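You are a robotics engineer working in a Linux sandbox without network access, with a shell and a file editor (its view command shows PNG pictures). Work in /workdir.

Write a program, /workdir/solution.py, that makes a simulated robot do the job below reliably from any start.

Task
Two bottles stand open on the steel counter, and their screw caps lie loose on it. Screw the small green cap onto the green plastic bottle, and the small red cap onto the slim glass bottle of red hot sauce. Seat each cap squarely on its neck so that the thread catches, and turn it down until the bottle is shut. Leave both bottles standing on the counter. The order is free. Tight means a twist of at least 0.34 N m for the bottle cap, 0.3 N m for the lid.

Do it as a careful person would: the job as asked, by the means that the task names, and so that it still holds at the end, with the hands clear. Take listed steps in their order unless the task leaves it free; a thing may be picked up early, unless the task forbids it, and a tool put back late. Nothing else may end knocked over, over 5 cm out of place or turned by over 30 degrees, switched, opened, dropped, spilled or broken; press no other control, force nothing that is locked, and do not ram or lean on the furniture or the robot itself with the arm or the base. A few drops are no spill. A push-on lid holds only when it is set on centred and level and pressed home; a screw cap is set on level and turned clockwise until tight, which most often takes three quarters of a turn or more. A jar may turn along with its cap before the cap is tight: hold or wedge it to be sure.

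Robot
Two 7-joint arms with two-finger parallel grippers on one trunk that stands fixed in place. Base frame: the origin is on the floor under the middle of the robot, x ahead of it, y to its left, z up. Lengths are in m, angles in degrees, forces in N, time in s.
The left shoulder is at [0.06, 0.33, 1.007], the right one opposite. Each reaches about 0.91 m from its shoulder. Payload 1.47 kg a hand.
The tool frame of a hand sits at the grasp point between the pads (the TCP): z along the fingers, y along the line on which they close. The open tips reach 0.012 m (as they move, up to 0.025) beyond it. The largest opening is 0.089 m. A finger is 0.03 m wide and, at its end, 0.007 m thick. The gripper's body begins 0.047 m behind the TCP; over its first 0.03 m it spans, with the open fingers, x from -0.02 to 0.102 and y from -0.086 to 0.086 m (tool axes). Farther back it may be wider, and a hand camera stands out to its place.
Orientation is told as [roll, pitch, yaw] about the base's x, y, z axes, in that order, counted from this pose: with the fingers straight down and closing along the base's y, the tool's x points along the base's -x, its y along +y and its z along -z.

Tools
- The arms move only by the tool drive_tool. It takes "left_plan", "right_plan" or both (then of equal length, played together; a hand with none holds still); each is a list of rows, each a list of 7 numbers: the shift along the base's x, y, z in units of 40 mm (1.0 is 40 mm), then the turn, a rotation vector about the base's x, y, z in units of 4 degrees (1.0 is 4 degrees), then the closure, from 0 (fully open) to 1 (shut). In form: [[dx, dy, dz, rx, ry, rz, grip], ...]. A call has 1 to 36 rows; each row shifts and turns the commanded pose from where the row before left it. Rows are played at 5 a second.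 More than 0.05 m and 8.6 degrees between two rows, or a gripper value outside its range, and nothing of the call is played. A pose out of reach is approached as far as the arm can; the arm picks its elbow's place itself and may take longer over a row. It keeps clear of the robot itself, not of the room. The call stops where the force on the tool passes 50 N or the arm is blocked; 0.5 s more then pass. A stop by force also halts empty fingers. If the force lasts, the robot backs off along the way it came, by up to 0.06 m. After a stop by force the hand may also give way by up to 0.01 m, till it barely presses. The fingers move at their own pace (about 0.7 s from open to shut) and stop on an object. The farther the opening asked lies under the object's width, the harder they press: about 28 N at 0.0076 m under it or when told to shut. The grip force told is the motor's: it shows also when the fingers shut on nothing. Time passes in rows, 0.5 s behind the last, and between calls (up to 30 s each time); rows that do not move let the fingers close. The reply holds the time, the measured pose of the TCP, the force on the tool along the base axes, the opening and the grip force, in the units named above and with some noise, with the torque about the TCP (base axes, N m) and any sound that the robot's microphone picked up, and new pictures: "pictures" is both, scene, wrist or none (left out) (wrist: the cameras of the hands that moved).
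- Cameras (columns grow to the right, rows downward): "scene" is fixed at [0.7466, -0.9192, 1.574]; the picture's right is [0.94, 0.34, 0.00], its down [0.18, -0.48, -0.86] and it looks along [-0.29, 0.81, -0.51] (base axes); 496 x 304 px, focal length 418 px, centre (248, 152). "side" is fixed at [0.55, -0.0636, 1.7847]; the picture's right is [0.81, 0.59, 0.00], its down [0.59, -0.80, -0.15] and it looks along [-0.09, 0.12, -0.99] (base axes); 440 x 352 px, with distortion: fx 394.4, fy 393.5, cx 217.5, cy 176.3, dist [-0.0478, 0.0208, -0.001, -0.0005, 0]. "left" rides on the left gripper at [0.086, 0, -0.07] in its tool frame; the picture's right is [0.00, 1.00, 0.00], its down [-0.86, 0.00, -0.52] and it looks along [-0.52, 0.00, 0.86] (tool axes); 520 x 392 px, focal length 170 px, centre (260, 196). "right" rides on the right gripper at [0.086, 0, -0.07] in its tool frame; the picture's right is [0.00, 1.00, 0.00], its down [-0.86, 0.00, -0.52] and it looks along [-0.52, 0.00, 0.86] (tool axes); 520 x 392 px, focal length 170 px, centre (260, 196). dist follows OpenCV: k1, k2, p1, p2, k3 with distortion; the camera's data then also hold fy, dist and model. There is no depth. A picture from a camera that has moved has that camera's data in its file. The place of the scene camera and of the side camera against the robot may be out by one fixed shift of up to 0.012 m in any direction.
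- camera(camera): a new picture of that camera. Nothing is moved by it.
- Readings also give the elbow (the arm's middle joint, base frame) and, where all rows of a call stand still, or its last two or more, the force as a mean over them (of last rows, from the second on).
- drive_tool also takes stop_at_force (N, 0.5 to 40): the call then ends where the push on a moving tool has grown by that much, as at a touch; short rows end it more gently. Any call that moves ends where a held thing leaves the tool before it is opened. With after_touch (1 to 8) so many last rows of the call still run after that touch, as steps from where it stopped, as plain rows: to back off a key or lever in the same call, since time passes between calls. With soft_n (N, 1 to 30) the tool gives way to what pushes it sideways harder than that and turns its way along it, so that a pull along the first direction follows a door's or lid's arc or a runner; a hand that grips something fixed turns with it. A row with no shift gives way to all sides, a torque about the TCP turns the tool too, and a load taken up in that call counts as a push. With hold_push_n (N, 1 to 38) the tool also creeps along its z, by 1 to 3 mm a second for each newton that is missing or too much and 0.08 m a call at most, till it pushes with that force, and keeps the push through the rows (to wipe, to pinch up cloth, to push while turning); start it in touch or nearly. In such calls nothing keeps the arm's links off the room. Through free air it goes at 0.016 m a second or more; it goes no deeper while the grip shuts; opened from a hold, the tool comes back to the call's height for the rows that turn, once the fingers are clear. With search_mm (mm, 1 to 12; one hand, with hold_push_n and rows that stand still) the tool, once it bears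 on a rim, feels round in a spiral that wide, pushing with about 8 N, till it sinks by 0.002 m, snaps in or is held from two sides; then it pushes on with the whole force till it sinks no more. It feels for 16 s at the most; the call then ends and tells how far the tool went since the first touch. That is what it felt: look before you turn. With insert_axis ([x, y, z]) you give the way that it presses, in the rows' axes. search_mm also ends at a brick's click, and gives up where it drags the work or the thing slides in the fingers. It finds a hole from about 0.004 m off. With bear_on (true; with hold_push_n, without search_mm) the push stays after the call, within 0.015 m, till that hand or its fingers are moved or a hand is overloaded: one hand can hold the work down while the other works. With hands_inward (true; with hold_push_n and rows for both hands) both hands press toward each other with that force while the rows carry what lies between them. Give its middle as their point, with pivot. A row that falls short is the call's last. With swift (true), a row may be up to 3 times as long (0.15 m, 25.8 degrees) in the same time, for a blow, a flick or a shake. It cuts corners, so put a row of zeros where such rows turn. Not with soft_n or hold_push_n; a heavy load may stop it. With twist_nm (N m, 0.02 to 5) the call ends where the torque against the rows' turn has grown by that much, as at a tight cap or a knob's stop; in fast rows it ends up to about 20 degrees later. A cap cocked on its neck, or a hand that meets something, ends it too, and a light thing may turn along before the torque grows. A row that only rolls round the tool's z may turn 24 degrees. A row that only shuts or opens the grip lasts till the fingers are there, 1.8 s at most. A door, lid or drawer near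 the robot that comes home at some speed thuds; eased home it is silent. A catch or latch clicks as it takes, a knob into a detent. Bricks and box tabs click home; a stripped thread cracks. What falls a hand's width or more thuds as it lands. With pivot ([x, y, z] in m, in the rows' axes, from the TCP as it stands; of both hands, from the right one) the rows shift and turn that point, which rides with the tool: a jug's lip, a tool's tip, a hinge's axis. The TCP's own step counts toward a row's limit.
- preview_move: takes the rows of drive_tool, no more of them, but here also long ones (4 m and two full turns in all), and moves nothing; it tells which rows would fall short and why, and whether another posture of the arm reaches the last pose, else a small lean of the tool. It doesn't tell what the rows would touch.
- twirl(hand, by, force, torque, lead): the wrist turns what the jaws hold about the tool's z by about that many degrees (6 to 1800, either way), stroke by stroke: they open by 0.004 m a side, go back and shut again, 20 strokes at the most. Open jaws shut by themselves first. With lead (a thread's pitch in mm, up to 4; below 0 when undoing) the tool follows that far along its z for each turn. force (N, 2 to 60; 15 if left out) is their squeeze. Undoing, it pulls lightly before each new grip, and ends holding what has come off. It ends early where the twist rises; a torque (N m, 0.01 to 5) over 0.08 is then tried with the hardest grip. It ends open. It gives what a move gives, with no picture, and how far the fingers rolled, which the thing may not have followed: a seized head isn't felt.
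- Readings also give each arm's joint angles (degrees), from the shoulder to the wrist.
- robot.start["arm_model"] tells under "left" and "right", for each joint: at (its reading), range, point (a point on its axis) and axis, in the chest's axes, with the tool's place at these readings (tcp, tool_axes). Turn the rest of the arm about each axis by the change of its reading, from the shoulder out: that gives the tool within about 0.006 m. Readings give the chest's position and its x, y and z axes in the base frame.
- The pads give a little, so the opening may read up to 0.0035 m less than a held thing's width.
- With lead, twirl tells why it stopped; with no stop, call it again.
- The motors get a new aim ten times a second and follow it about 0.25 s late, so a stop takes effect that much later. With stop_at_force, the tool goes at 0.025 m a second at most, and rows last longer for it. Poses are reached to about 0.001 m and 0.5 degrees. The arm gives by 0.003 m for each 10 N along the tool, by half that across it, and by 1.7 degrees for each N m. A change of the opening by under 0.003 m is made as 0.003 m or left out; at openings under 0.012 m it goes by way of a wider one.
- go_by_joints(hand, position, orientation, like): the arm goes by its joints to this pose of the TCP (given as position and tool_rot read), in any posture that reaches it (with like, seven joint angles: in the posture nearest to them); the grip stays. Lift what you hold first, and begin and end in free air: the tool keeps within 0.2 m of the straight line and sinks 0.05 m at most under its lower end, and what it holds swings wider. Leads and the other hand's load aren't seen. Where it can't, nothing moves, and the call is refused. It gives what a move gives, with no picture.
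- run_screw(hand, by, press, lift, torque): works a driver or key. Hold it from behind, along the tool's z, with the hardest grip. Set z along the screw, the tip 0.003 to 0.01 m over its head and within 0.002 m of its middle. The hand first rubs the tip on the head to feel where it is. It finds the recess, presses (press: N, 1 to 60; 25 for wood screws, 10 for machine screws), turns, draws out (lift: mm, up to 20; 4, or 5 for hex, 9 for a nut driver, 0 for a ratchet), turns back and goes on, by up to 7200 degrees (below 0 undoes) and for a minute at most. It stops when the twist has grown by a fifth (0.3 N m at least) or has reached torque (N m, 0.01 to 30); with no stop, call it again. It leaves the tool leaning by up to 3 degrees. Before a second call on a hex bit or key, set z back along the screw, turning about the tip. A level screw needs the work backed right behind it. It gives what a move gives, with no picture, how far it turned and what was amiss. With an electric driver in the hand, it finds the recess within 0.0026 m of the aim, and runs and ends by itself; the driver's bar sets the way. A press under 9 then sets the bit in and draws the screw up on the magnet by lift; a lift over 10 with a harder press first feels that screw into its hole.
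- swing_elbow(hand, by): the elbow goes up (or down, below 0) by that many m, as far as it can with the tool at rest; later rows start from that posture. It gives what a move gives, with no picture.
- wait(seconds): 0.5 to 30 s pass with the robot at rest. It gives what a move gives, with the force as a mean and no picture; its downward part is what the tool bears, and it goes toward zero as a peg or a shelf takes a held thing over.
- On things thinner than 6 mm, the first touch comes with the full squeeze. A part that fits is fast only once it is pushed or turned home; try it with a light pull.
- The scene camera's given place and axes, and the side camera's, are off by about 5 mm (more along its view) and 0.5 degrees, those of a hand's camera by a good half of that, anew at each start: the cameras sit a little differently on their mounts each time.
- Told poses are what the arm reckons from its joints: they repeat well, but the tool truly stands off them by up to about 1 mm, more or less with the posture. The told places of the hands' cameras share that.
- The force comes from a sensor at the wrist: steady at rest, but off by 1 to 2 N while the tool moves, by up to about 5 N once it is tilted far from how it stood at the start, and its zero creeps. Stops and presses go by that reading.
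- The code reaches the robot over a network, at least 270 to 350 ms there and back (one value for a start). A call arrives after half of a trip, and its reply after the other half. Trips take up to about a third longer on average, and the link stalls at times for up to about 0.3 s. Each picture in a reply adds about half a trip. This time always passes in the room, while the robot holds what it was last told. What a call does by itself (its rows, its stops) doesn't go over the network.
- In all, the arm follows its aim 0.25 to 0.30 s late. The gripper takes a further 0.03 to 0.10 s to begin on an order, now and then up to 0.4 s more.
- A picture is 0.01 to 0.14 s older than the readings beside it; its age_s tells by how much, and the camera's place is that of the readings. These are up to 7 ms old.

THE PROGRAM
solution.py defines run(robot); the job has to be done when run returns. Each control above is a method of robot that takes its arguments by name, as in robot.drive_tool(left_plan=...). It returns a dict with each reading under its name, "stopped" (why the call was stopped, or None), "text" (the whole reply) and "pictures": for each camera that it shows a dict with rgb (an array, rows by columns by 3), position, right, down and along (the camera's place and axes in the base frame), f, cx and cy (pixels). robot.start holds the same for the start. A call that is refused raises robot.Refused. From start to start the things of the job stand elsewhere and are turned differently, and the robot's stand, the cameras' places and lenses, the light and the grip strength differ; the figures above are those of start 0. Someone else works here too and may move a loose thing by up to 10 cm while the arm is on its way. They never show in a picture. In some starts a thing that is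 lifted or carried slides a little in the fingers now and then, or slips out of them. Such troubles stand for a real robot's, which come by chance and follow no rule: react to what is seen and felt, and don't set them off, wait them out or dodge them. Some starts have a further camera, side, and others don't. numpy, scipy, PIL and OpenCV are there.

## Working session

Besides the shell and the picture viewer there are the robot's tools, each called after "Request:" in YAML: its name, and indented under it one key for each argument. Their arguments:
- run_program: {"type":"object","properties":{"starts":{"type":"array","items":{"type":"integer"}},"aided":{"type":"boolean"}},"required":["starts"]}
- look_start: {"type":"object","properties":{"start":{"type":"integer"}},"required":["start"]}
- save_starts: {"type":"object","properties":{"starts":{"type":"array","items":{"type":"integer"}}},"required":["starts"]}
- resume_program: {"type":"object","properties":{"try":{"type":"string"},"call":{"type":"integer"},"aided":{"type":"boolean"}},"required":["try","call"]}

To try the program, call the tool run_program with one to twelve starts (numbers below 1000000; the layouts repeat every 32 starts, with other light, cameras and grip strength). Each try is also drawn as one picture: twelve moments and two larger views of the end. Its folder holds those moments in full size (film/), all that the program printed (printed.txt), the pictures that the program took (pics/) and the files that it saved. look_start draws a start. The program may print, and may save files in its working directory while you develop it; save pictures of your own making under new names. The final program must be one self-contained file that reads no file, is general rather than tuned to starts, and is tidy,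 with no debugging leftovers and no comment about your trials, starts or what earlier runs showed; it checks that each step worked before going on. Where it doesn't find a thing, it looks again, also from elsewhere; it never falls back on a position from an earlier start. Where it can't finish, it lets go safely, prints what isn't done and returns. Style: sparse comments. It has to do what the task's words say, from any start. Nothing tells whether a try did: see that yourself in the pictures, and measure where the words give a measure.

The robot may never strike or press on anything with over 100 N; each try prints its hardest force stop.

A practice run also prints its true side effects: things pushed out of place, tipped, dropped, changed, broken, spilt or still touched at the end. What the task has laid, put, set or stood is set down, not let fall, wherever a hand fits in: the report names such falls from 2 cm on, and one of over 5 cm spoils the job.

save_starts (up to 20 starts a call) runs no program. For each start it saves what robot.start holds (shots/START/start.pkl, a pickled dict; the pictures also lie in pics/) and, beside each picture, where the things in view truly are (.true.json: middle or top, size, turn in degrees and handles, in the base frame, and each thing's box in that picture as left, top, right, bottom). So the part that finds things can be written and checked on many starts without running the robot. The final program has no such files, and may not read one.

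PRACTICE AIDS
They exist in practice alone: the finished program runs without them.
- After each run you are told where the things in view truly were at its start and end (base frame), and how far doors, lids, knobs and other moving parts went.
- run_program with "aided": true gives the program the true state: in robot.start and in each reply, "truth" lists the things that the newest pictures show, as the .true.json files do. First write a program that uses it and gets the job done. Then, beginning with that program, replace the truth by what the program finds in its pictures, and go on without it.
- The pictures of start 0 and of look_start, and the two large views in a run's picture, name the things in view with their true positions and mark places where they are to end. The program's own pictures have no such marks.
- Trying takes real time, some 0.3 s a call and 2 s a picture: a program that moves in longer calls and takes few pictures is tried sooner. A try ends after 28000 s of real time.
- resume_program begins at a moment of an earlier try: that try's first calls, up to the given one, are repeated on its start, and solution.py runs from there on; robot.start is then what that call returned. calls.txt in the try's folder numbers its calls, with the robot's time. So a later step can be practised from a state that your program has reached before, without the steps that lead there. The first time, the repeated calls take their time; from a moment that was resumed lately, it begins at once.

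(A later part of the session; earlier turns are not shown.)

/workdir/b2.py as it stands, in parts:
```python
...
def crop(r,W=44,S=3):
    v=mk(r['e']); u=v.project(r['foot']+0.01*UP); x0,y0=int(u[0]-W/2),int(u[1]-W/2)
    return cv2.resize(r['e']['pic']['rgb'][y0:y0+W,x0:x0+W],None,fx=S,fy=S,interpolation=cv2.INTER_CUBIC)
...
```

View /workdir/runs/036_start106/film.png

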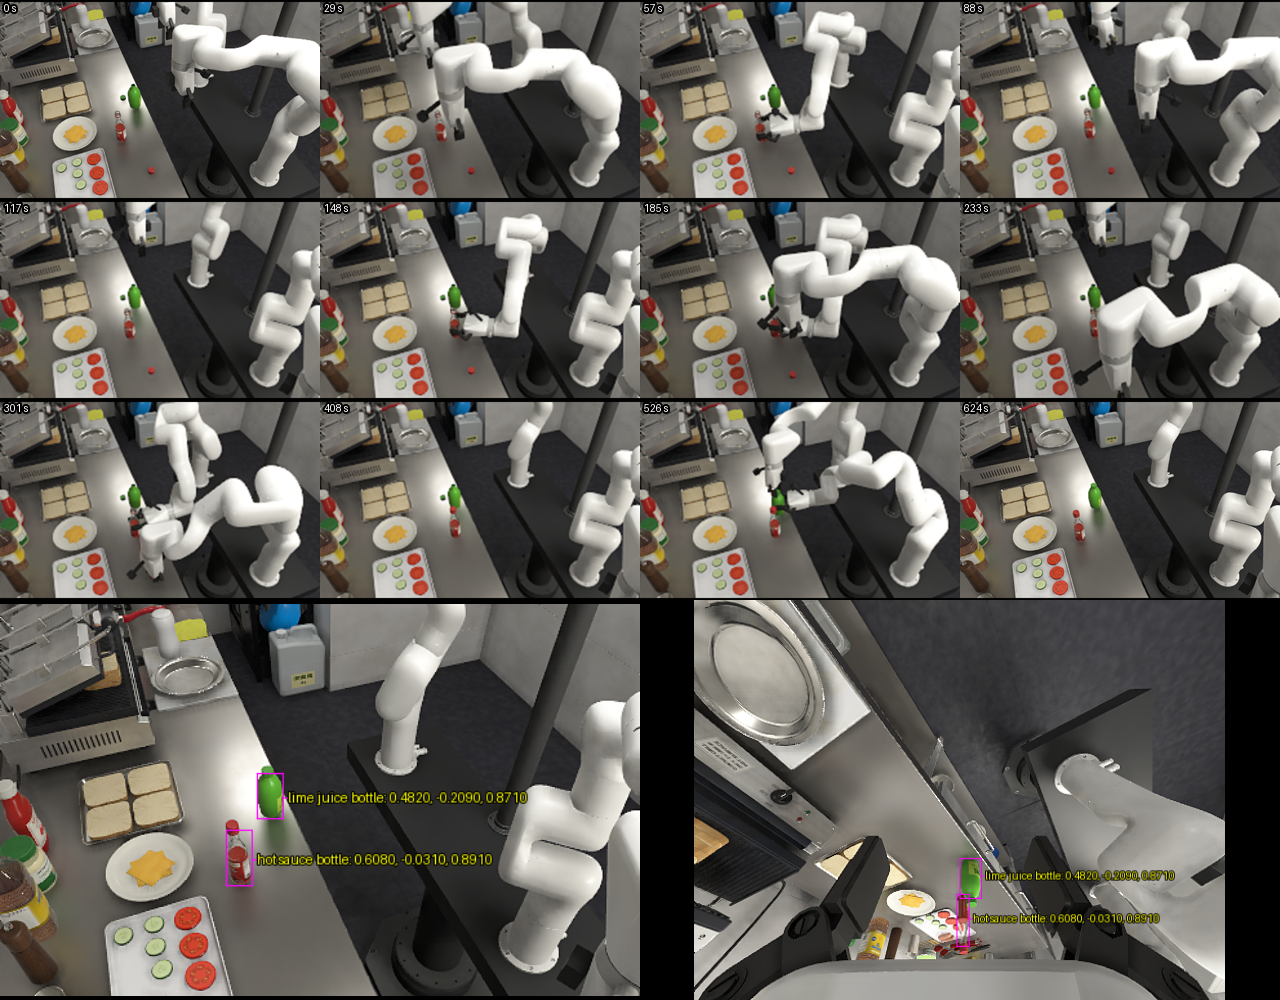

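```bash
cd /workdir && ls runs/036_start106 runs/036_start106/film runs/036_start106/pics | head -120 && grep -n -i "twirl\|left the tool" runs/036_start106/calls.txt | cut -c1-260
```

```text
runs/036_start106:
calls.txt
film
film.png
pics
printed.txt
solution.py

runs/036_start106/film:
00_0s.png
01_29s.png
02_57s.png
03_88s.png
04_117s.png
05_148s.png
06_185s.png
07_233s.png
08_301s.png
09_408s.png
10_526s.png
11_624s.png

runs/036_start106/pics:
000_left.json
000_left.png
000_right.json
000_right.png
000_scene.json
000_scene.png
000_side.json
000_side.png
004_left.json
004_left.png
008_right.json
008_right.png
012_left.json
012_left.png
016_right.json
016_right.png
023_right.json
023_right.png
027_right.json
027_right.png
030_right.json
030_right.png
034_right.json
034_right.png
044_right.json
044_right.png
053_left.json
053_left.png
057_right.json
057_right.png
061_left.json
061_left.png
065_right.json
065_right.png
069_left.json
069_left.png
072_right.json
072_right.png
079_right.json
079_right.png
082_right.json
082_right.png
086_right.json
086_right.png
089_right.json
089_right.png
099_right.json
099_right.png
103_right.json
103_right.png
109_left.json
109_left.png
113_left.json
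113_left.png
117_left.json
117_left.png
134_left.json
134_left.png
138_right.json
138_right.png
141_left.json
141_left.png
145_right.json
145_right.png
148_left.json
148_left.png
151_right.json
151_right.png
155_left.json
155_left.png
158_right.json
158_right.png
164_right.json
164_right.png
167_right.json
167_right.png
171_right.json
171_right.png
174_right.json
174_right.png
178_right.json
178_right.png
184_left.json
184_left.png
187_left.json
187_left.png
192_left.json
192_left.png
201_left.json
201_left.png
204_left.json
204_left.png
217_left.json
217_left.png
220_left.json
220_left.png
232_right.json
191:191 385.8 s twirl
261:261 526.2 s twirl
```

```bash
cd /workdir && sed -n 15,56p runs/036_start106/calls.txt | cut -c1-200; cat runs/036_start106/pics/044_right.json; cat runs/036_start106/pics/034_right.json; python - <<'EOF'
from PIL import Image
d='/workdir/runs/036_start106/pics/'
ims=[Image.open(d+n) for n in ('027_right.png','030_right.png','034_right.png','044_right.png')]
W,H=ims[0].size
o=Image.new('RGB',(2*W,2*H))
for i,im in enumerate(ims): o.paste(im,((i%2)*W,(i//2)*H))
o.save('/workdir/m106.png')
EOF
```

```text
15 43.8 s go_by_joints
16 45.2 s wait
17 45.6 s camera
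18 48.3 s drive_tool
19 49.7 s wait
20 50.1 s camera
21 52.8 s drive_tool
22 54.1 s wait
23 54.5 s camera
24 56.7 s drive_tool
25 58.0 s wait
26 58.4 s camera
27 59.7 s drive_tool
28 61.8 s drive_tool
29 63.2 s drive_tool
30 65.1 s drive_tool
31 66.6 s drive_tool
32 68.1 s drive_tool
33 69.5 s wait
34 69.9 s camera
35 71.3 s drive_tool
36 73.6 s drive_tool
37 76.1 s drive_tool
38 79.4 s go_by_joints
39 82.5 s go_by_joints
40 84.0 s wait
41 84.4 s camera
42 87.8 s go_by_joints
43 89.2 s wait
44 89.6 s camera
45 94.1 s go_by_joints
46 95.5 s wait
47 95.9 s camera
48 100.3 s go_by_joints
49 101.7 s wait
50 102.1 s camera
51 104.4 s go_by_joints
52 105.8 s wait
53 106.2 s camera
54 109.0 s go_by_joints
55 110.3 s wait
56 110.8 s camera
{"position": [0.4878, -0.0083, 0.9854], "right": [-0.2576, -0.9662, -0.0018], "down": [-0.5396, 0.1455, -0.8292], "along": [0.8015, -0.2127, -0.5589], "f": 170.0, "cx": 260.0, "cy": 196.0, "age_s": 0.021}{"position": [0.5418, -0.0073, 0.9793], "right": [-0.258, -0.9662, 0.0012], "down": [-0.5401, 0.1432, -0.8293], "along": [0.8011, -0.2145, -0.5588], "f": 170.0, "cx": 260.0, "cy": 196.0, "age_s": 0.02}
```

View /workdir/m106.png

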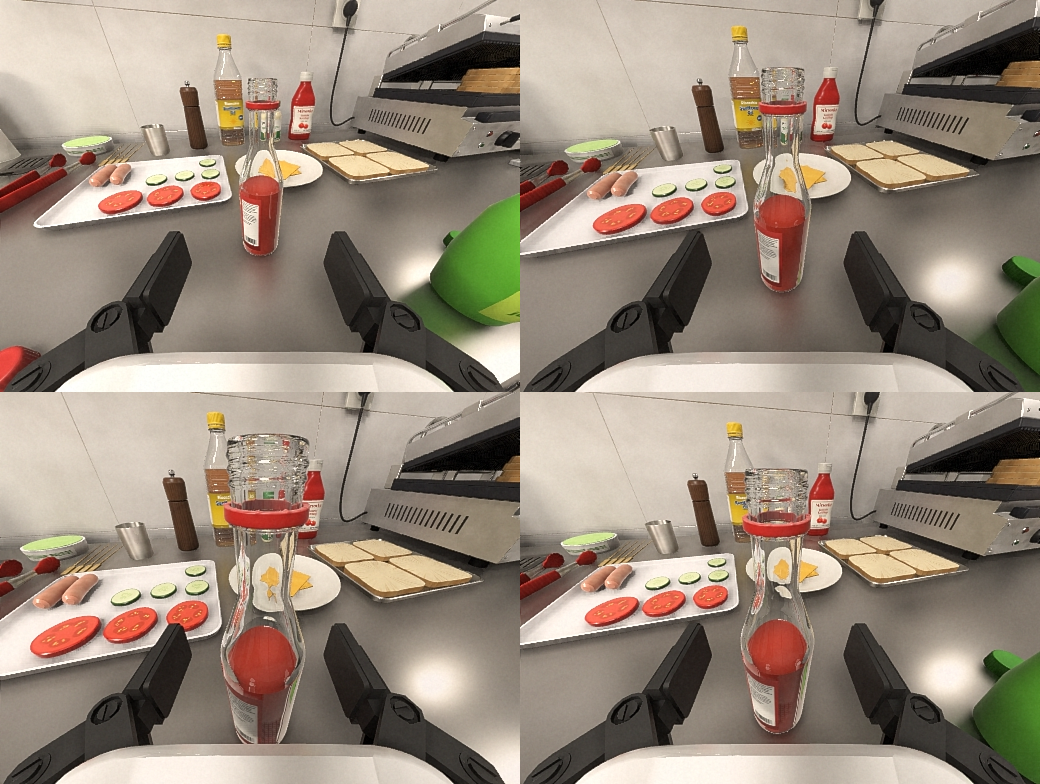

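```bash
cd /workdir && cat > closeups.py <<'EOF'
"""python closeups.py RUN: the holder's picture after each twirl, and the film's last frame, for each start."""
import sys, glob, os, re, json
from PIL import Image, ImageDraw
run = sys.argv[1]
tiles = []
for d in sorted(glob.glob(f'runs/{run}_start*'), key=lambda d: int(d.split('start')[1])):
    calls = [l.split() for l in open(d + '/calls.txt')]
    pics = sorted(p for p in glob.glob(d + '/pics/*.png') if not os.path.basename(p).startswith('000'))
    cams = [i for i, c in enumerate(calls) if c[-1] == 'camera']
    pics.sort(key=lambda p: int(os.path.basename(p).split('_')[0]))
    assert len(cams) == len(pics), (d, len(cams), len(pics))
    row = []
    for i, c in enumerate(calls):
        if c[-1] == 'twirl':
            later = [k for k, j in enumerate(cams) if j > i]
            if later: row.append(Image.open(pics[later[0]]).convert('RGB').crop((170, 10, 350, 210)))
    tile = Image.new('RGB', (180 * 2 + 10, 200))
    for k, im in enumerate(row[-2:]): tile.paste(im, (180 * k, 0))
    ImageDraw.Draw(tile).text((2, 2), d.split('start')[1] + f' ({len(row)} twirls)', fill=(0, 0, 255))
    tiles.append(tile)
o = Image.new('RGB', (370 * 3, 200 * ((len(tiles) + 2) // 3)))
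for k, t in enumerate(tiles): o.paste(t, (370 * (k % 3), 200 * (k // 3)))
o.save(f'close_{run}.png')
EOF
python closeups.py 036
```

```text
(no output)
```

View /workdir/close_036.png

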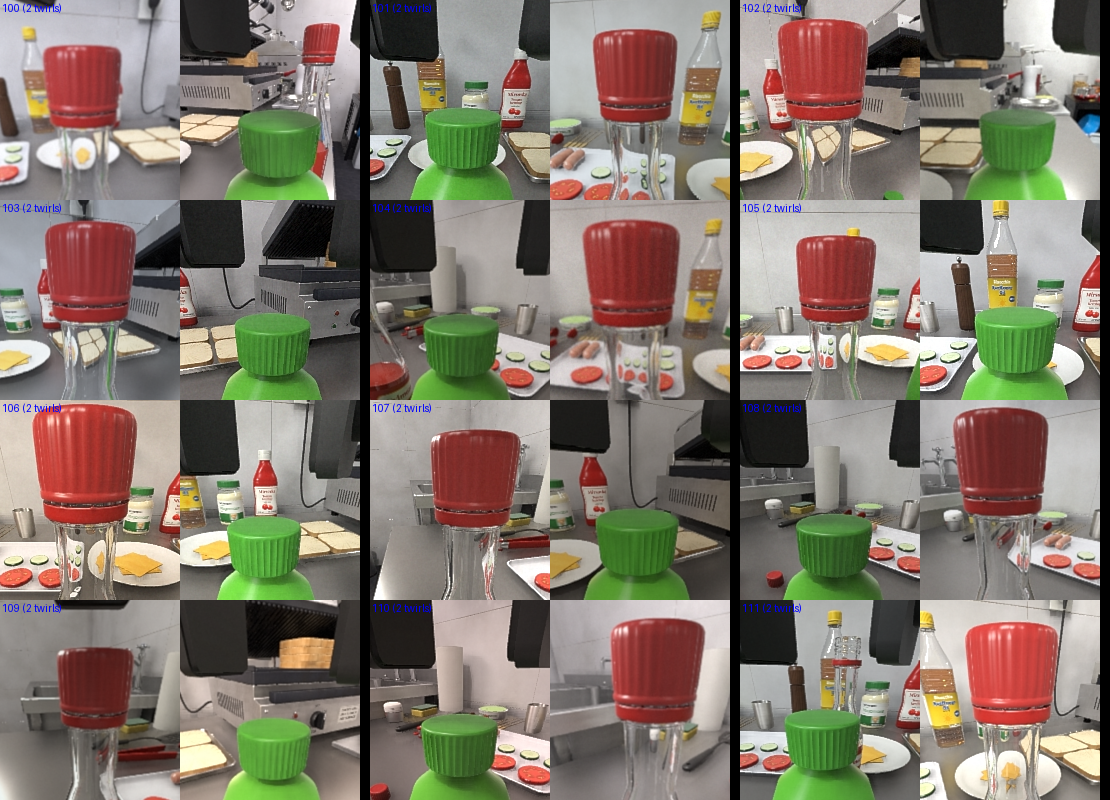

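Request:
run_program:
  starts: [112,113,114,115,116,117,118,119,120,121,122,123]
  aided: false

```text
start 112: the program ran to its end; ended at 411 s after 198 calls; force stops 0; side effects: none; picture: runs/037_start112/film.png
truly, at the start (base frame, m): lime juice bottle middle [0.609, -0.309, 0.871], turned 72.0 degrees; hot sauce bottle middle [0.624, 0.002, 0.891], turned -108.0 degrees; lid middle [0.53, 0.18, 0.809], turned 180.0 degrees; bottle cap middle [0.53, -0.28, 0.808], turned 180.0 degrees
truly, at the end (base frame, m): lime juice bottle middle [0.603, -0.293, 0.871], turned 86.0 degrees; hot sauce bottle middle [0.625, 0.002, 0.891], turned -115.0 degrees
truly, parts that move: right counter drawer slides from 0 (shut) to 380 (open) mm: 0 at the start, 0 to 0 on the way, 0 at the end; left counter drawer slides from 0 (shut) to 380 (open) mm: 0 at the start, 0 to 0 on the way, 0 at the end; left press dial turns from 0 (shut) to 240 (open) degrees: 0 at the start, 0 to 0 on the way, 0 at the end
Both bottles are shut and stand on the counter.

start 113: the program ran to its end; ended at 372 s after 183 calls; force stops 0; side effects: none; picture: runs/037_start113/film.png
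truly, at the start (base frame, m): lime juice bottle middle [0.493, -0.029, 0.871], turned 11.0 degrees; hot sauce bottle middle [0.462, 0.246, 0.891], turned -150.0 degrees; bottle cap middle [0.53, -0.18, 0.808], turned 180.0 degrees; lid middle [0.53, 0.28, 0.809], turned 180.0 degrees
truly, at the end (base frame, m): lime juice bottle middle [0.493, -0.029, 0.871], turned 15.0 degrees; hot sauce bottle middle [0.463, 0.247, 0.891], turned -141.0 degrees; lid middle [0.463, 0.247, 0.978], turned -113.0 degrees
truly, parts that move: right counter drawer slides from 0 (shut) to 380 (open) mm: 0 at the start, 0 to 0 on the way, 0 at the end; left counter drawer slides from 0 (shut) to 380 (open) mm: 0 at the start, 0 to 0 on the way, 0 at the end
Both bottles are shut and stand on the counter.

start 114: the program ran to its end; ended at 393 s after 178 calls; force stops 0; side effects: none; picture: runs/037_start114/film.png
truly, at the start (base frame, m): lime juice bottle middle [0.561, -0.123, 0.871], turned 169.0 degrees; hot sauce bottle middle [0.551, 0.244, 0.891], turned 120.0 degrees; lid middle [0.53, 0.18, 0.809], turned 180.0 degrees; left press dial middle [0.71, -0.7, 0.864], turned to 0.0 degrees (shut 0.0, open 240.0)
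truly, at the end (base frame, m): lime juice bottle middle [0.56, -0.123, 0.871], turned 174.0 degrees; hot sauce bottle middle [0.551, 0.244, 0.891], turned 115.0 degrees
truly, parts that move: left press dial turns from 0 (shut) to 240 (open) degrees: 0 at the start, 0 to 0 on the way, 0 at the end; right counter drawer slides from 0 (shut) to 380 (open) mm: 0 at the start, 0 to 0 on the way, 0 at the end; left counter drawer slides from 0 (shut) to 380 (open) mm: 0 at the start, 0 to 0 on the way, 0 at the end
Both bottles are shut and stand on the counter.

start 115: the program ran to its end; ended at 402 s after 196 calls; force stops 0; side effects: none; picture: runs/037_start115/film.png
truly, at the start (base frame, m): lime juice bottle middle [0.461, 0.09, 0.871], turned -164.0 degrees; hot sauce bottle middle [0.449, 0.192, 0.891], turned 61.0 degrees; bottle cap middle [0.48, -0.18, 0.808], turned 180.0 degrees; lid middle [0.48, 0.28, 0.809], turned 180.0 degrees; slice of cheese middle [0.75, -0.025, 0.811]; slice of cheese middle [0.75, -0.025, 0.808]; side plate middle [0.75, -0.025, 0.81], turned 180.0 degrees; slice of bread middle [0.711, -0.213, 0.81]; slice of tomato middle [0.695, 0.14, 0.808], turned 180.0 degrees
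truly, at the end (base frame, m): lime juice bottle middle [0.461, 0.089, 0.871], turned -160.0 degrees; hot sauce bottle middle [0.45, 0.193, 0.891], turned 60.0 degrees; steel platter middle [0.518, -0.775, 0.825], turned 180.0 degrees
truly, parts that move: tomato ketchup bottle flip lid turns from 0 (shut) to 150 (open) degrees: -0 at the start, -0 to -0 on the way, -0 at the end; right counter drawer slides from 0 (shut) to 380 (open) mm: 0 at the start, 0 to 0 on the way, 0 at the end; left counter drawer slides from 0 (shut) to 380 (open) mm: 0 at the start, 0 to 0 on the way, 0 at the end
Both bottles are shut and stand on the counter.

start 116: the program ran to its end; ended at 401 s after 199 calls; force stops 0; side effects: none; picture: runs/037_start116/film.png
truly, at the start (base frame, m): lime juice bottle middle [0.462, -0.046, 0.871], turned 88.0 degrees; hot sauce bottle middle [0.556, -0.031, 0.891], turned -76.0 degrees; lid middle [0.53, 0.23, 0.809], turned 180.0 degrees; bottle cap middle [0.53, -0.23, 0.808], turned 180.0 degrees
truly, at the end (base frame, m): lime juice bottle middle [0.462, -0.047, 0.871], turned 89.0 degrees; hot sauce bottle middle [0.53, -0.03, 0.891], turned -78.0 degrees
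truly, parts that move: right counter drawer slides from 0 (shut) to 380 (open) mm: 0 at the start, 0 to 0 on the way, 0 at the end; left counter drawer slides from 0 (shut) to 380 (open) mm: 0 at the start, 0 to 0 on the way, 0 at the end
Both bottles are shut and stand on the counter.

start 117: the program ran to its end; ended at 353 s after 169 calls; force stops 0; side effects: none; picture: runs/037_start117/film.png
truly, at the start (base frame, m): lime juice bottle middle [0.635, -0.165, 0.871], turned -8.0 degrees; hot sauce bottle middle [0.654, -0.017, 0.891], turned -72.0 degrees; lid middle [0.53, 0.18, 0.809], turned 180.0 degrees; bottle cap middle [0.53, -0.28, 0.808], turned 180.0 degrees
truly, at the end (base frame, m): lime juice bottle middle [0.631, -0.14, 0.871], turned -19.0 degrees; hot sauce bottle middle [0.656, -0.018, 0.891], turned -85.0 degrees
truly, parts that move: right counter drawer slides from 0 (shut) to 380 (open) mm: 0 at the start, 0 to 0 on the way, 0 at the end; left counter drawer slides from 0 (shut) to 380 (open) mm: 0 at the start, 0 to 0 on the way, 0 at the end
Both bottles are shut and stand on the counter.

start 118: the program ran to its end; ended at 353 s after 176 calls; force stops 0; side effects: none; picture: runs/037_start118/film.png
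truly, at the start (base frame, m): lime juice bottle middle [0.589, 0.031, 0.871], turned -64.0 degrees; hot sauce bottle middle [0.431, 0.179, 0.891], turned -91.0 degrees; bottle cap middle [0.48, -0.18, 0.808], turned 180.0 degrees; lid middle [0.48, 0.28, 0.809], turned 180.0 degrees
truly, at the end (base frame, m): lime juice bottle middle [0.562, 0.033, 0.871], turned -58.0 degrees; hot sauce bottle middle [0.43, 0.18, 0.891], turned -91.0 degrees; steel platter middle [0.518, -0.775, 0.825], turned 180.0 degrees
truly, parts that move: tomato ketchup bottle flip lid turns from 0 (shut) to 150 (open) degrees: -0 at the start, -0 to -0 on the way, -0 at the end; right counter drawer slides from 0 (shut) to 380 (open) mm: 0 at the start, 0 to 0 on the way, 0 at the end; left counter drawer slides from 0 (shut) to 380 (open) mm: 0 at the start, 0 to 0 on the way, 0 at the end
Both bottles are shut and stand on the counter.

start 119: the program ran to its end; ended at 360 s after 176 calls; force stops 0; side effects: none; picture: runs/037_start119/film.png
truly, at the start (base frame, m): lime juice bottle middle [0.506, 0.009, 0.871], turned -85.0 degrees; hot sauce bottle middle [0.556, 0.252, 0.891], turned -141.0 degrees; bottle cap middle [0.48, -0.23, 0.808], turned 180.0 degrees; lid middle [0.48, 0.23, 0.809], turned 180.0 degrees
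truly, at the end (base frame, m): lime juice bottle middle [0.531, -0.015, 0.871], turned -84.0 degrees; hot sauce bottle middle [0.555, 0.253, 0.891], turned -149.0 degrees
truly, parts that move: tomato ketchup bottle flip lid turns from 0 (shut) to 150 (open) degrees: -0 at the start, -0 to -0 on the way, -0 at the end; right counter drawer slides from 0 (shut) to 380 (open) mm: 0 at the start, 0 to 0 on the way, 0 at the end
Both bottles are shut and stand on the counter.

start 120: the program ran to its end; ended at 407 s after 203 calls; force stops 0; side effects: none; picture: runs/037_start120/film.png
truly, at the start (base frame, m): lime juice bottle middle [0.525, 0.093, 0.871], turned 0.0 degrees; hot sauce bottle middle [0.584, 0.307, 0.891], turned 74.0 degrees; lid middle [0.53, 0.28, 0.809], turned 180.0 degrees; bottle cap middle [0.53, -0.18, 0.808], turned 180.0 degrees
truly, at the end (base frame, m): lime juice bottle middle [0.525, 0.093, 0.871], turned 7.0 degrees; hot sauce bottle middle [0.586, 0.306, 0.891], turned 72.0 degrees; lid middle [0.586, 0.306, 0.978], turned -107.0 degrees
truly, parts that move: right counter drawer slides from 0 (shut) to 380 (open) mm: 0 at the start, 0 to 0 on the way, 0 at the end; left counter drawer slides from 0 (shut) to 380 (open) mm: 0 at the start, 0 to 0 on the way, 0 at the end
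Both bottles are shut and stand on the counter.

start 121: the program ran to its end; ended at 1321 s after 686 calls; force stops 0; side effects: none; picture: runs/037_start121/film.png
truly, at the start (base frame, m): lime juice bottle middle [0.627, 0.026, 0.871], turned -32.0 degrees; hot sauce bottle middle [0.614, 0.181, 0.891], turned -158.0 degrees; bottle cap middle [0.53, -0.23, 0.808], turned -180.0 degrees; lid middle [0.53, 0.23, 0.809], turned -180.0 degrees
truly, at the end (base frame, m): lime juice bottle middle [0.62, 0.028, 0.871], turned -33.0 degrees; hot sauce bottle middle [0.622, 0.185, 0.891], turned -146.0 degrees
truly, parts that move: right counter drawer slides from 0 (shut) to 380 (open) mm: 0 at the start, 0 to 0 on the way, 0 at the end; dial turns from 0 (shut) to 355 (open) degrees: 0 at the start, 0 to 0 on the way, 0 at the end; left press dial turns from 0 (shut) to 240 (open) degrees: 0 at the start, 0 to 0 on the way, 0 at the end; left press lid turns from 0 (shut) to 42 (open) degrees: 17.5 at the start, 17.5 to 17.5 on the way, 17.5 at the end; left counter drawer slides from 0 (shut) to 380 (open) mm: 0 at the start, 0 to 0 on the way, 0 at the end
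Setback: what the hand held has slipped out.
Setback: what the hand held has slipped out.
Setback: the green cap has turned over.
Setback: what the hand held has slipped out.
Setback: the red cap has turned over.
Setback: what the hand held has slipped out.
Both bottles are shut and stand on the counter.

start 122: the program ran to its end; ended at 313 s after 146 calls; force stops 0; side effects: none; picture: runs/037_start122/film.png
truly, at the start (base frame, m): lime juice bottle middle [0.466, -0.111, 0.871], turned -155.0 degrees; hot sauce bottle middle [0.529, 0.035, 0.891], turned 16.0 degrees; lid middle [0.48, 0.23, 0.809], turned 180.0 degrees; bottle cap middle [0.48, -0.23, 0.808], turned 180.0 degrees
truly, at the end (base frame, m): lime juice bottle middle [0.464, -0.112, 0.871], turned -154.0 degrees; hot sauce bottle middle [0.527, 0.036, 0.891], turned 6.0 degrees
truly, parts that move: right counter drawer slides from 0 (shut) to 380 (open) mm: 0 at the start, 0 to 0 on the way, 0 at the end
Both bottles are shut and stand on the counter.

start 123: the program ran to its end; ended at 412 s after 212 calls; force stops 0; side effects: none; picture: runs/037_start123/film.png
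truly, at the start (base frame, m): lime juice bottle middle [0.587, -0.303, 0.871], turned -128.0 degrees; hot sauce bottle middle [0.59, -0.029, 0.891], turned 157.0 degrees; lid middle [0.53, 0.23, 0.809], turned -180.0 degrees; bottle cap middle [0.53, -0.23, 0.808], turned -180.0 degrees
truly, at the end (base frame, m): lime juice bottle middle [0.587, -0.304, 0.871], turned -128.0 degrees; hot sauce bottle middle [0.591, -0.027, 0.891], turned 150.0 degrees
truly, parts that move: right counter drawer slides from 0 (shut) to 380 (open) mm: 0 at the start, 0 to 0 on the way, 0 at the end; left counter drawer slides from 0 (shut) to 380 (open) mm: 0 at the start, 0 to 0 on the way, 0 at the end; left press dial turns from 0 (shut) to 240 (open) degrees: 0 at the start, 0 to 0 on the way, 0 at the end
Both bottles are shut and stand on the counter.
```

```bash
cd /workdir; grep -h "twirl" runs/035_start*/dev.txt | cut -c1-260 | head -8
```

```text
   twirl 720 the twist at the wrist rose to the torque asked for 257.0 w 0.0414 z 0.9978 {'red cap': (0.978, 1), 'green cap': (0.808, 0)}
   twirl 720 the twist at the wrist rose to the torque asked for 262.0 w 0.0429 z 0.9579 {'red cap': (0.978, 0), 'green cap': (0.938, 0)}
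   twirl 720 the twist at the wrist rose to the torque asked for 246.0 w 0.0439 z 0.9575 {'red cap': (0.809, 0), 'green cap': (0.938, 0)}
   twirl 720 the twist at the wrist rose to the torque asked for 241.0 w 0.0415 z 0.9962 {'red cap': (0.978, 0), 'green cap': (0.938, 0)}
   twirl 720 the twist at the wrist rose to the torque asked for 251.0 w 0.0413 z 0.997 {'green cap': (0.808, 0), 'red cap': (0.978, 0)}
   twirl 720 the twist at the wrist rose to the torque asked for 238.0 w 0.0429 z 0.9584 {'green cap': (0.938, 0), 'red cap': (0.978, 0)}
   twirl 720 the twist at the wrist rose to the torque asked for 264.0 w 0.0441 z 0.9574 {'green cap': (0.938, 0), 'red cap': (0.809, 0)}
   twirl 720 the twist at the wrist rose to the torque asked for 262.0 w 0.041 z 0.9963 {'green cap': (0.938, 0), 'red cap': (0.978, 0)}
```

```bash
cd /workdir && python closeups.py 037
```

```text
(no output)
```

View /workdir/runs/037_start121/film.png

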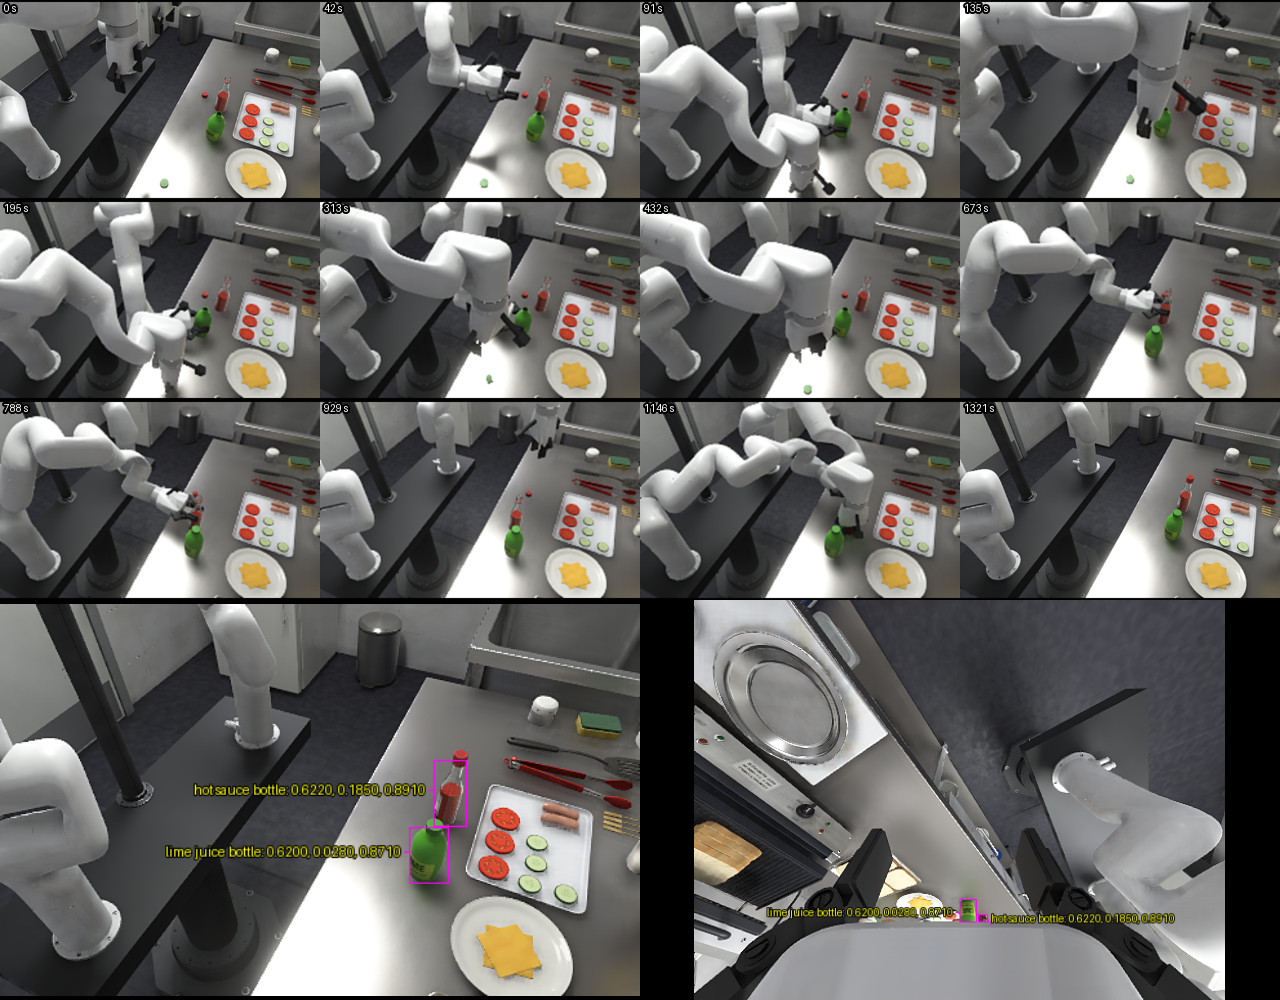

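View /workdir/close_037.png

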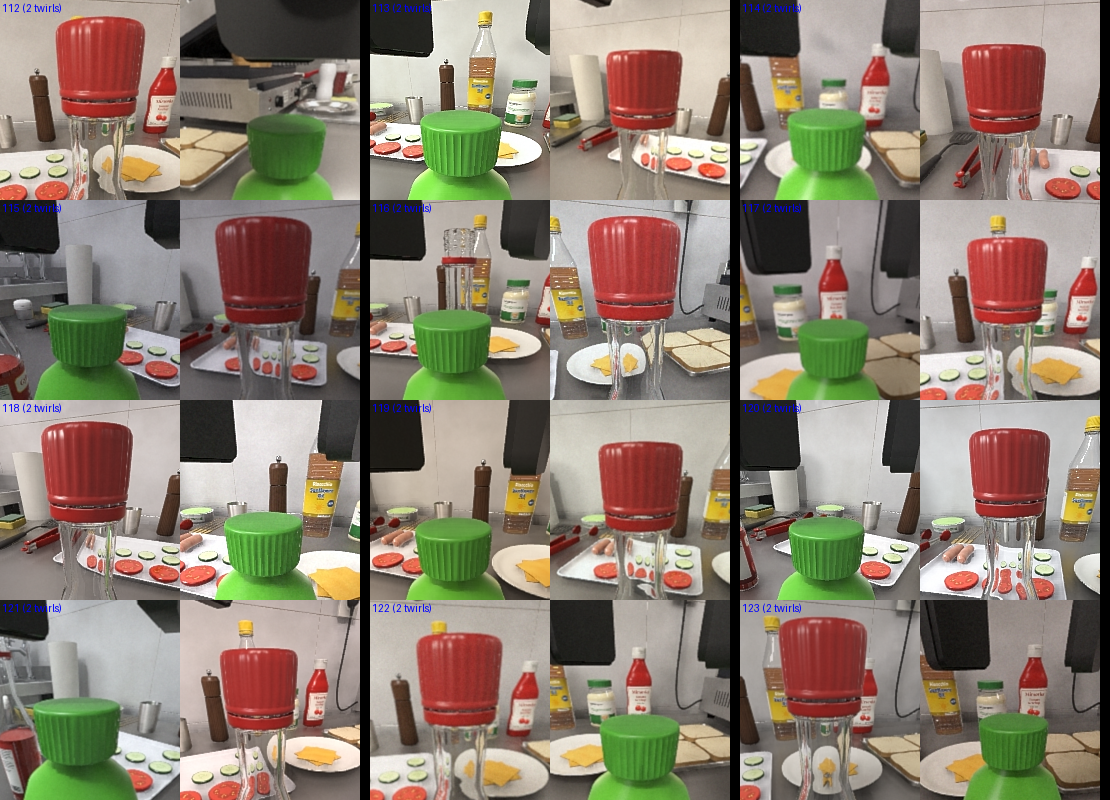

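Request:
run_program:
  starts: [124,125,126,127,128,129,130,131,1001,2002,30003,400004]
  aided: false

```text
start 124: the program ran to its end; ended at 333 s after 159 calls; force stops 0; side effects: none; picture: runs/038_start124/film.png
truly, at the start (base frame, m): lime juice bottle middle [0.506, -0.092, 0.871], turned 132.0 degrees; hot sauce bottle middle [0.584, 0.148, 0.891], turned 32.0 degrees; bottle cap middle [0.53, -0.23, 0.808], turned 180.0 degrees; lid middle [0.53, 0.23, 0.809], turned 180.0 degrees
truly, at the end (base frame, m): lime juice bottle middle [0.505, -0.092, 0.871], turned 133.0 degrees; hot sauce bottle middle [0.584, 0.147, 0.891], turned 30.0 degrees
truly, parts that move: right counter drawer slides from 0 (shut) to 380 (open) mm: 0 at the start, 0 to 0 on the way, 0 at the end; left counter drawer slides from 0 (shut) to 380 (open) mm: 0 at the start, 0 to 0 on the way, 0 at the end
Both bottles are shut and stand on the counter.

start 125: the program ran to its end; ended at 335 s after 161 calls; force stops 0; side effects: none; picture: runs/038_start125/film.png
truly, at the start (base frame, m): lime juice bottle middle [0.581, 0.046, 0.871], turned 171.0 degrees; hot sauce bottle middle [0.477, 0.09, 0.891], turned 175.0 degrees; bottle cap middle [0.53, -0.28, 0.808], turned -180.0 degrees; lid middle [0.53, 0.18, 0.809], turned -180.0 degrees
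truly, at the end (base frame, m): lime juice bottle middle [0.581, 0.023, 0.871], turned 172.0 degrees; hot sauce bottle middle [0.477, 0.092, 0.891], turned 169.0 degrees
truly, parts that move: left counter drawer slides from 0 (shut) to 380 (open) mm: 0 at the start, 0 to 0 on the way, 0 at the end; right counter drawer slides from 0 (shut) to 380 (open) mm: 0 at the start, 0 to 0 on the way, 0 at the end
Both bottles are shut and stand on the counter.

start 126: the program ran to its end; ended at 375 s after 187 calls; force stops 0; side effects: none; picture: runs/038_start126/film.png
truly, at the start (base frame, m): lime juice bottle middle [0.54, -0.307, 0.871], turned -3.0 degrees; hot sauce bottle middle [0.495, -0.064, 0.891], turned -12.0 degrees; lid middle [0.53, 0.23, 0.809], turned 180.0 degrees; bottle cap middle [0.53, -0.23, 0.808], turned 180.0 degrees
truly, at the end (base frame, m): lime juice bottle middle [0.541, -0.308, 0.871], turned -9.0 degrees; hot sauce bottle middle [0.495, -0.065, 0.891], turned -15.0 degrees; bottle cap middle [0.541, -0.308, 0.938], turned -147.0 degrees
truly, parts that move: right counter drawer slides from 0 (shut) to 380 (open) mm: 0 at the start, 0 to 0 on the way, 0 at the end; left counter drawer slides from 0 (shut) to 380 (open) mm: 0 at the start, 0 to 0 on the way, 0 at the end; left press dial turns from 0 (shut) to 240 (open) degrees: 0 at the start, 0 to 0 on the way, 0 at the end
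Both bottles are shut and stand on the counter.

start 127: the program ran to its end; ended at 759 s after 386 calls; force stops 0; side effects: none; picture: runs/038_start127/film.png
truly, at the start (base frame, m): lime juice bottle middle [0.565, 0.077, 0.871], turned -108.0 degrees; hot sauce bottle middle [0.454, 0.165, 0.891], turned 131.0 degrees; bottle cap middle [0.48, -0.18, 0.808], turned 180.0 degrees; lid middle [0.48, 0.28, 0.809], turned 180.0 degrees
truly, at the end (base frame, m): lime juice bottle middle [0.565, 0.078, 0.871], turned -103.0 degrees; hot sauce bottle middle [0.453, 0.165, 0.891], turned 130.0 degrees; steel platter middle [0.518, -0.775, 0.825], turned 180.0 degrees
truly, parts that move: right counter drawer slides from 0 (shut) to 380 (open) mm: 0 at the start, 0 to 0 on the way, 0 at the end; left counter drawer slides from 0 (shut) to 380 (open) mm: 0 at the start, 0 to 0 on the way, 0 at the end; dial turns from 0 (shut) to 355 (open) degrees: 0 at the start, 0 to 0 on the way, 0 at the end; left press dial turns from 0 (shut) to 240 (open) degrees: 0 at the start, 0 to 0 on the way, 0 at the end
Setback: what the hand held has slipped out.
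Setback: the green cap has turned over.
Both bottles are shut and stand on the counter.

start 128: the program ran to its end; ended at 334 s after 162 calls; force stops 0; side effects: none; picture: runs/038_start128/film.png
truly, at the start (base frame, m): lime juice bottle middle [0.559, -0.075, 0.871], turned -28.0 degrees; hot sauce bottle middle [0.599, 0.156, 0.891], turned -52.0 degrees; lid middle [0.53, 0.23, 0.809], turned 180.0 degrees; bottle cap middle [0.53, -0.23, 0.808], turned 180.0 degrees
truly, at the end (base frame, m): lime juice bottle middle [0.559, -0.075, 0.871], turned -31.0 degrees; hot sauce bottle middle [0.6, 0.156, 0.891], turned -64.0 degrees
truly, parts that move: right counter drawer slides from 0 (shut) to 380 (open) mm: 0 at the start, 0 to 0 on the way, 0 at the end; left counter drawer slides from 0 (shut) to 380 (open) mm: 0 at the start, 0 to 0 on the way, 0 at the end
Both bottles are shut and stand on the counter.

start 129: the program ran to its end; ended at 320 s after 154 calls; force stops 0; side effects: none; picture: runs/038_start129/film.png
truly, at the start (base frame, m): lime juice bottle middle [0.559, 0.019, 0.871], turned -168.0 degrees; hot sauce bottle middle [0.477, 0.135, 0.891], turned -16.0 degrees; lid middle [0.53, 0.23, 0.809], turned 180.0 degrees; bottle cap middle [0.53, -0.23, 0.808], turned 180.0 degrees
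truly, at the end (base frame, m): lime juice bottle middle [0.558, 0.017, 0.871], turned -178.0 degrees; hot sauce bottle middle [0.475, 0.108, 0.891], turned -11.0 degrees
truly, parts that move: right counter drawer slides from 0 (shut) to 380 (open) mm: 0 at the start, 0 to 0 on the way, 0 at the end; left counter drawer slides from 0 (shut) to 380 (open) mm: 0 at the start, 0 to 0 on the way, 0 at the end
Both bottles are shut and stand on the counter.

start 130: the program ran to its end; ended at 334 s after 158 calls; force stops 0; side effects: none; picture: runs/038_start130/film.png
truly, at the start (base frame, m): lime juice bottle middle [0.5, -0.106, 0.871], turned -91.0 degrees; hot sauce bottle middle [0.472, 0.166, 0.891], turned -151.0 degrees; bottle cap middle [0.53, -0.23, 0.808], turned 180.0 degrees
truly, at the end (base frame, m): lime juice bottle middle [0.5, -0.107, 0.871], turned -92.0 degrees; hot sauce bottle middle [0.473, 0.167, 0.891], turned -156.0 degrees
truly, parts that move: right counter drawer slides from 0 (shut) to 380 (open) mm: 0 at the start, 0 to 0 on the way, 0 at the end; left counter drawer slides from 0 (shut) to 380 (open) mm: 0 at the start, 0 to 0 on the way, 0 at the end
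Both bottles are shut and stand on the counter.

start 131: the program ran to its end; ended at 335 s after 152 calls; force stops 0; side effects: none; picture: runs/038_start131/film.png
truly, at the start (base frame, m): lime juice bottle middle [0.561, -0.007, 0.871], turned 9.0 degrees; hot sauce bottle middle [0.401, -0.089, 0.891], turned 86.0 degrees; lid middle [0.48, 0.23, 0.809], turned 180.0 degrees; bottle cap middle [0.48, -0.23, 0.808], turned 180.0 degrees
truly, at the end (base frame, m): lime juice bottle middle [0.561, -0.007, 0.871], turned 11.0 degrees; hot sauce bottle middle [0.4, -0.087, 0.891], turned 91.0 degrees
truly, parts that move: tomato ketchup bottle flip lid turns from 0 (shut) to 150 (open) degrees: -0 at the start, -0 to -0 on the way, -0 at the end; right counter drawer slides from 0 (shut) to 380 (open) mm: 0 at the start, 0 to 0 on the way, 0 at the end; left counter drawer slides from 0 (shut) to 380 (open) mm: 0 at the start, 0 to 0 on the way, 0 at the end
Both bottles are shut and stand on the counter.

start 1001: the program ran to its end; ended at 1010 s after 508 calls; force stops 0; side effects: none; picture: runs/038_start1001/film.png
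truly, at the start (base frame, m): lime juice bottle middle [0.574, -0.016, 0.871], turned 29.0 degrees; hot sauce bottle middle [0.472, 0.116, 0.891], turned 150.0 degrees; lid middle [0.53, 0.28, 0.809], turned 180.0 degrees; bottle cap middle [0.53, -0.18, 0.808], turned 180.0 degrees
truly, at the end (base frame, m): lime juice bottle middle [0.574, -0.015, 0.871], turned 30.0 degrees; hot sauce bottle middle [0.472, 0.117, 0.891], turned 147.0 degrees
truly, parts that move: right counter drawer slides from 0 (shut) to 380 (open) mm: 0 at the start, 0 to 0 on the way, 0 at the end; left counter drawer slides from 0 (shut) to 380 (open) mm: 0 at the start, 0 to 0 on the way, 0 at the end; left press lid turns from 0 (shut) to 42 (open) degrees: 17.5 at the start, 17.5 to 17.5 on the way, 17.5 at the end; left press dial turns from 0 (shut) to 240 (open) degrees: 0 at the start, 0 to 0 on the way, 0 at the end
Setback: what the hand held has slipped out.
Setback: the red cap has turned over.
Setback: what the hand held has slipped out.
Setback: the red cap has turned over.
Both bottles are shut and stand on the counter.

start 2002: the program ran to its end; ended at 431 s after 196 calls; force stops 0; side effects: none; picture: runs/038_start2002/film.png
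truly, at the start (base frame, m): lime juice bottle middle [0.561, -0.123, 0.871], turned 169.0 degrees; hot sauce bottle middle [0.551, 0.244, 0.891], turned 120.0 degrees; lid middle [0.53, 0.18, 0.809], turned -180.0 degrees; bottle cap middle [0.53, -0.28, 0.808], turned -180.0 degrees
truly, at the end (base frame, m): lime juice bottle middle [0.559, -0.123, 0.871], turned 175.0 degrees; hot sauce bottle middle [0.55, 0.244, 0.891], turned 115.0 degrees
truly, parts that move: right counter drawer slides from 0 (shut) to 380 (open) mm: 0 at the start, 0 to 0 on the way, 0 at the end; left counter drawer slides from 0 (shut) to 380 (open) mm: 0 at the start, 0 to 0 on the way, 0 at the end
Both bottles are shut and stand on the counter.

start 30003: the program ran to its end; ended at 425 s after 203 calls; force stops 0; side effects: none; picture: runs/038_start30003/film.png
truly, at the start (base frame, m): lime juice bottle middle [0.461, 0.09, 0.871], turned -164.0 degrees; hot sauce bottle middle [0.449, 0.192, 0.891], turned 61.0 degrees; bottle cap middle [0.48, -0.18, 0.808], turned 180.0 degrees; lid middle [0.48, 0.28, 0.809], turned 180.0 degrees
truly, at the end (base frame, m): lime juice bottle middle [0.462, 0.088, 0.871], turned -162.0 degrees; hot sauce bottle middle [0.449, 0.193, 0.891], turned 60.0 degrees; steel platter middle [0.518, -0.775, 0.825], turned 180.0 degrees
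truly, parts that move: right counter drawer slides from 0 (shut) to 380 (open) mm: 0 at the start, 0 to 0 on the way, 0 at the end; left press dial turns from 0 (shut) to 240 (open) degrees: 0 at the start, 0 to 0 on the way, 0 at the end; left counter drawer slides from 0 (shut) to 380 (open) mm: 0 at the start, 0 to 0 on the way, 0 at the end
Both bottles are shut and stand on the counter.

start 400004: the program ran to its end; ended at 387 s after 186 calls; force stops 0; side effects: none; picture: runs/038_start400004/film.png
truly, at the start (base frame, m): lime juice bottle middle [0.589, 0.179, 0.871], turned -142.0 degrees; hot sauce bottle middle [0.481, 0.035, 0.891], turned 34.0 degrees; bottle cap middle [0.53, -0.18, 0.808], turned 180.0 degrees; lid middle [0.53, 0.28, 0.809], turned 180.0 degrees
truly, at the end (base frame, m): lime juice bottle middle [0.589, 0.18, 0.871], turned -152.0 degrees; hot sauce bottle middle [0.484, 0.01, 0.891], turned 30.0 degrees
truly, parts that move: right counter drawer slides from 0 (shut) to 380 (open) mm: 0 at the start, 0 to 0 on the way, 0 at the end; left counter drawer slides from 0 (shut) to 380 (open) mm: 0 at the start, 0 to 0 on the way, 0 at the end
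Both bottles are shut and stand on the counter.
```

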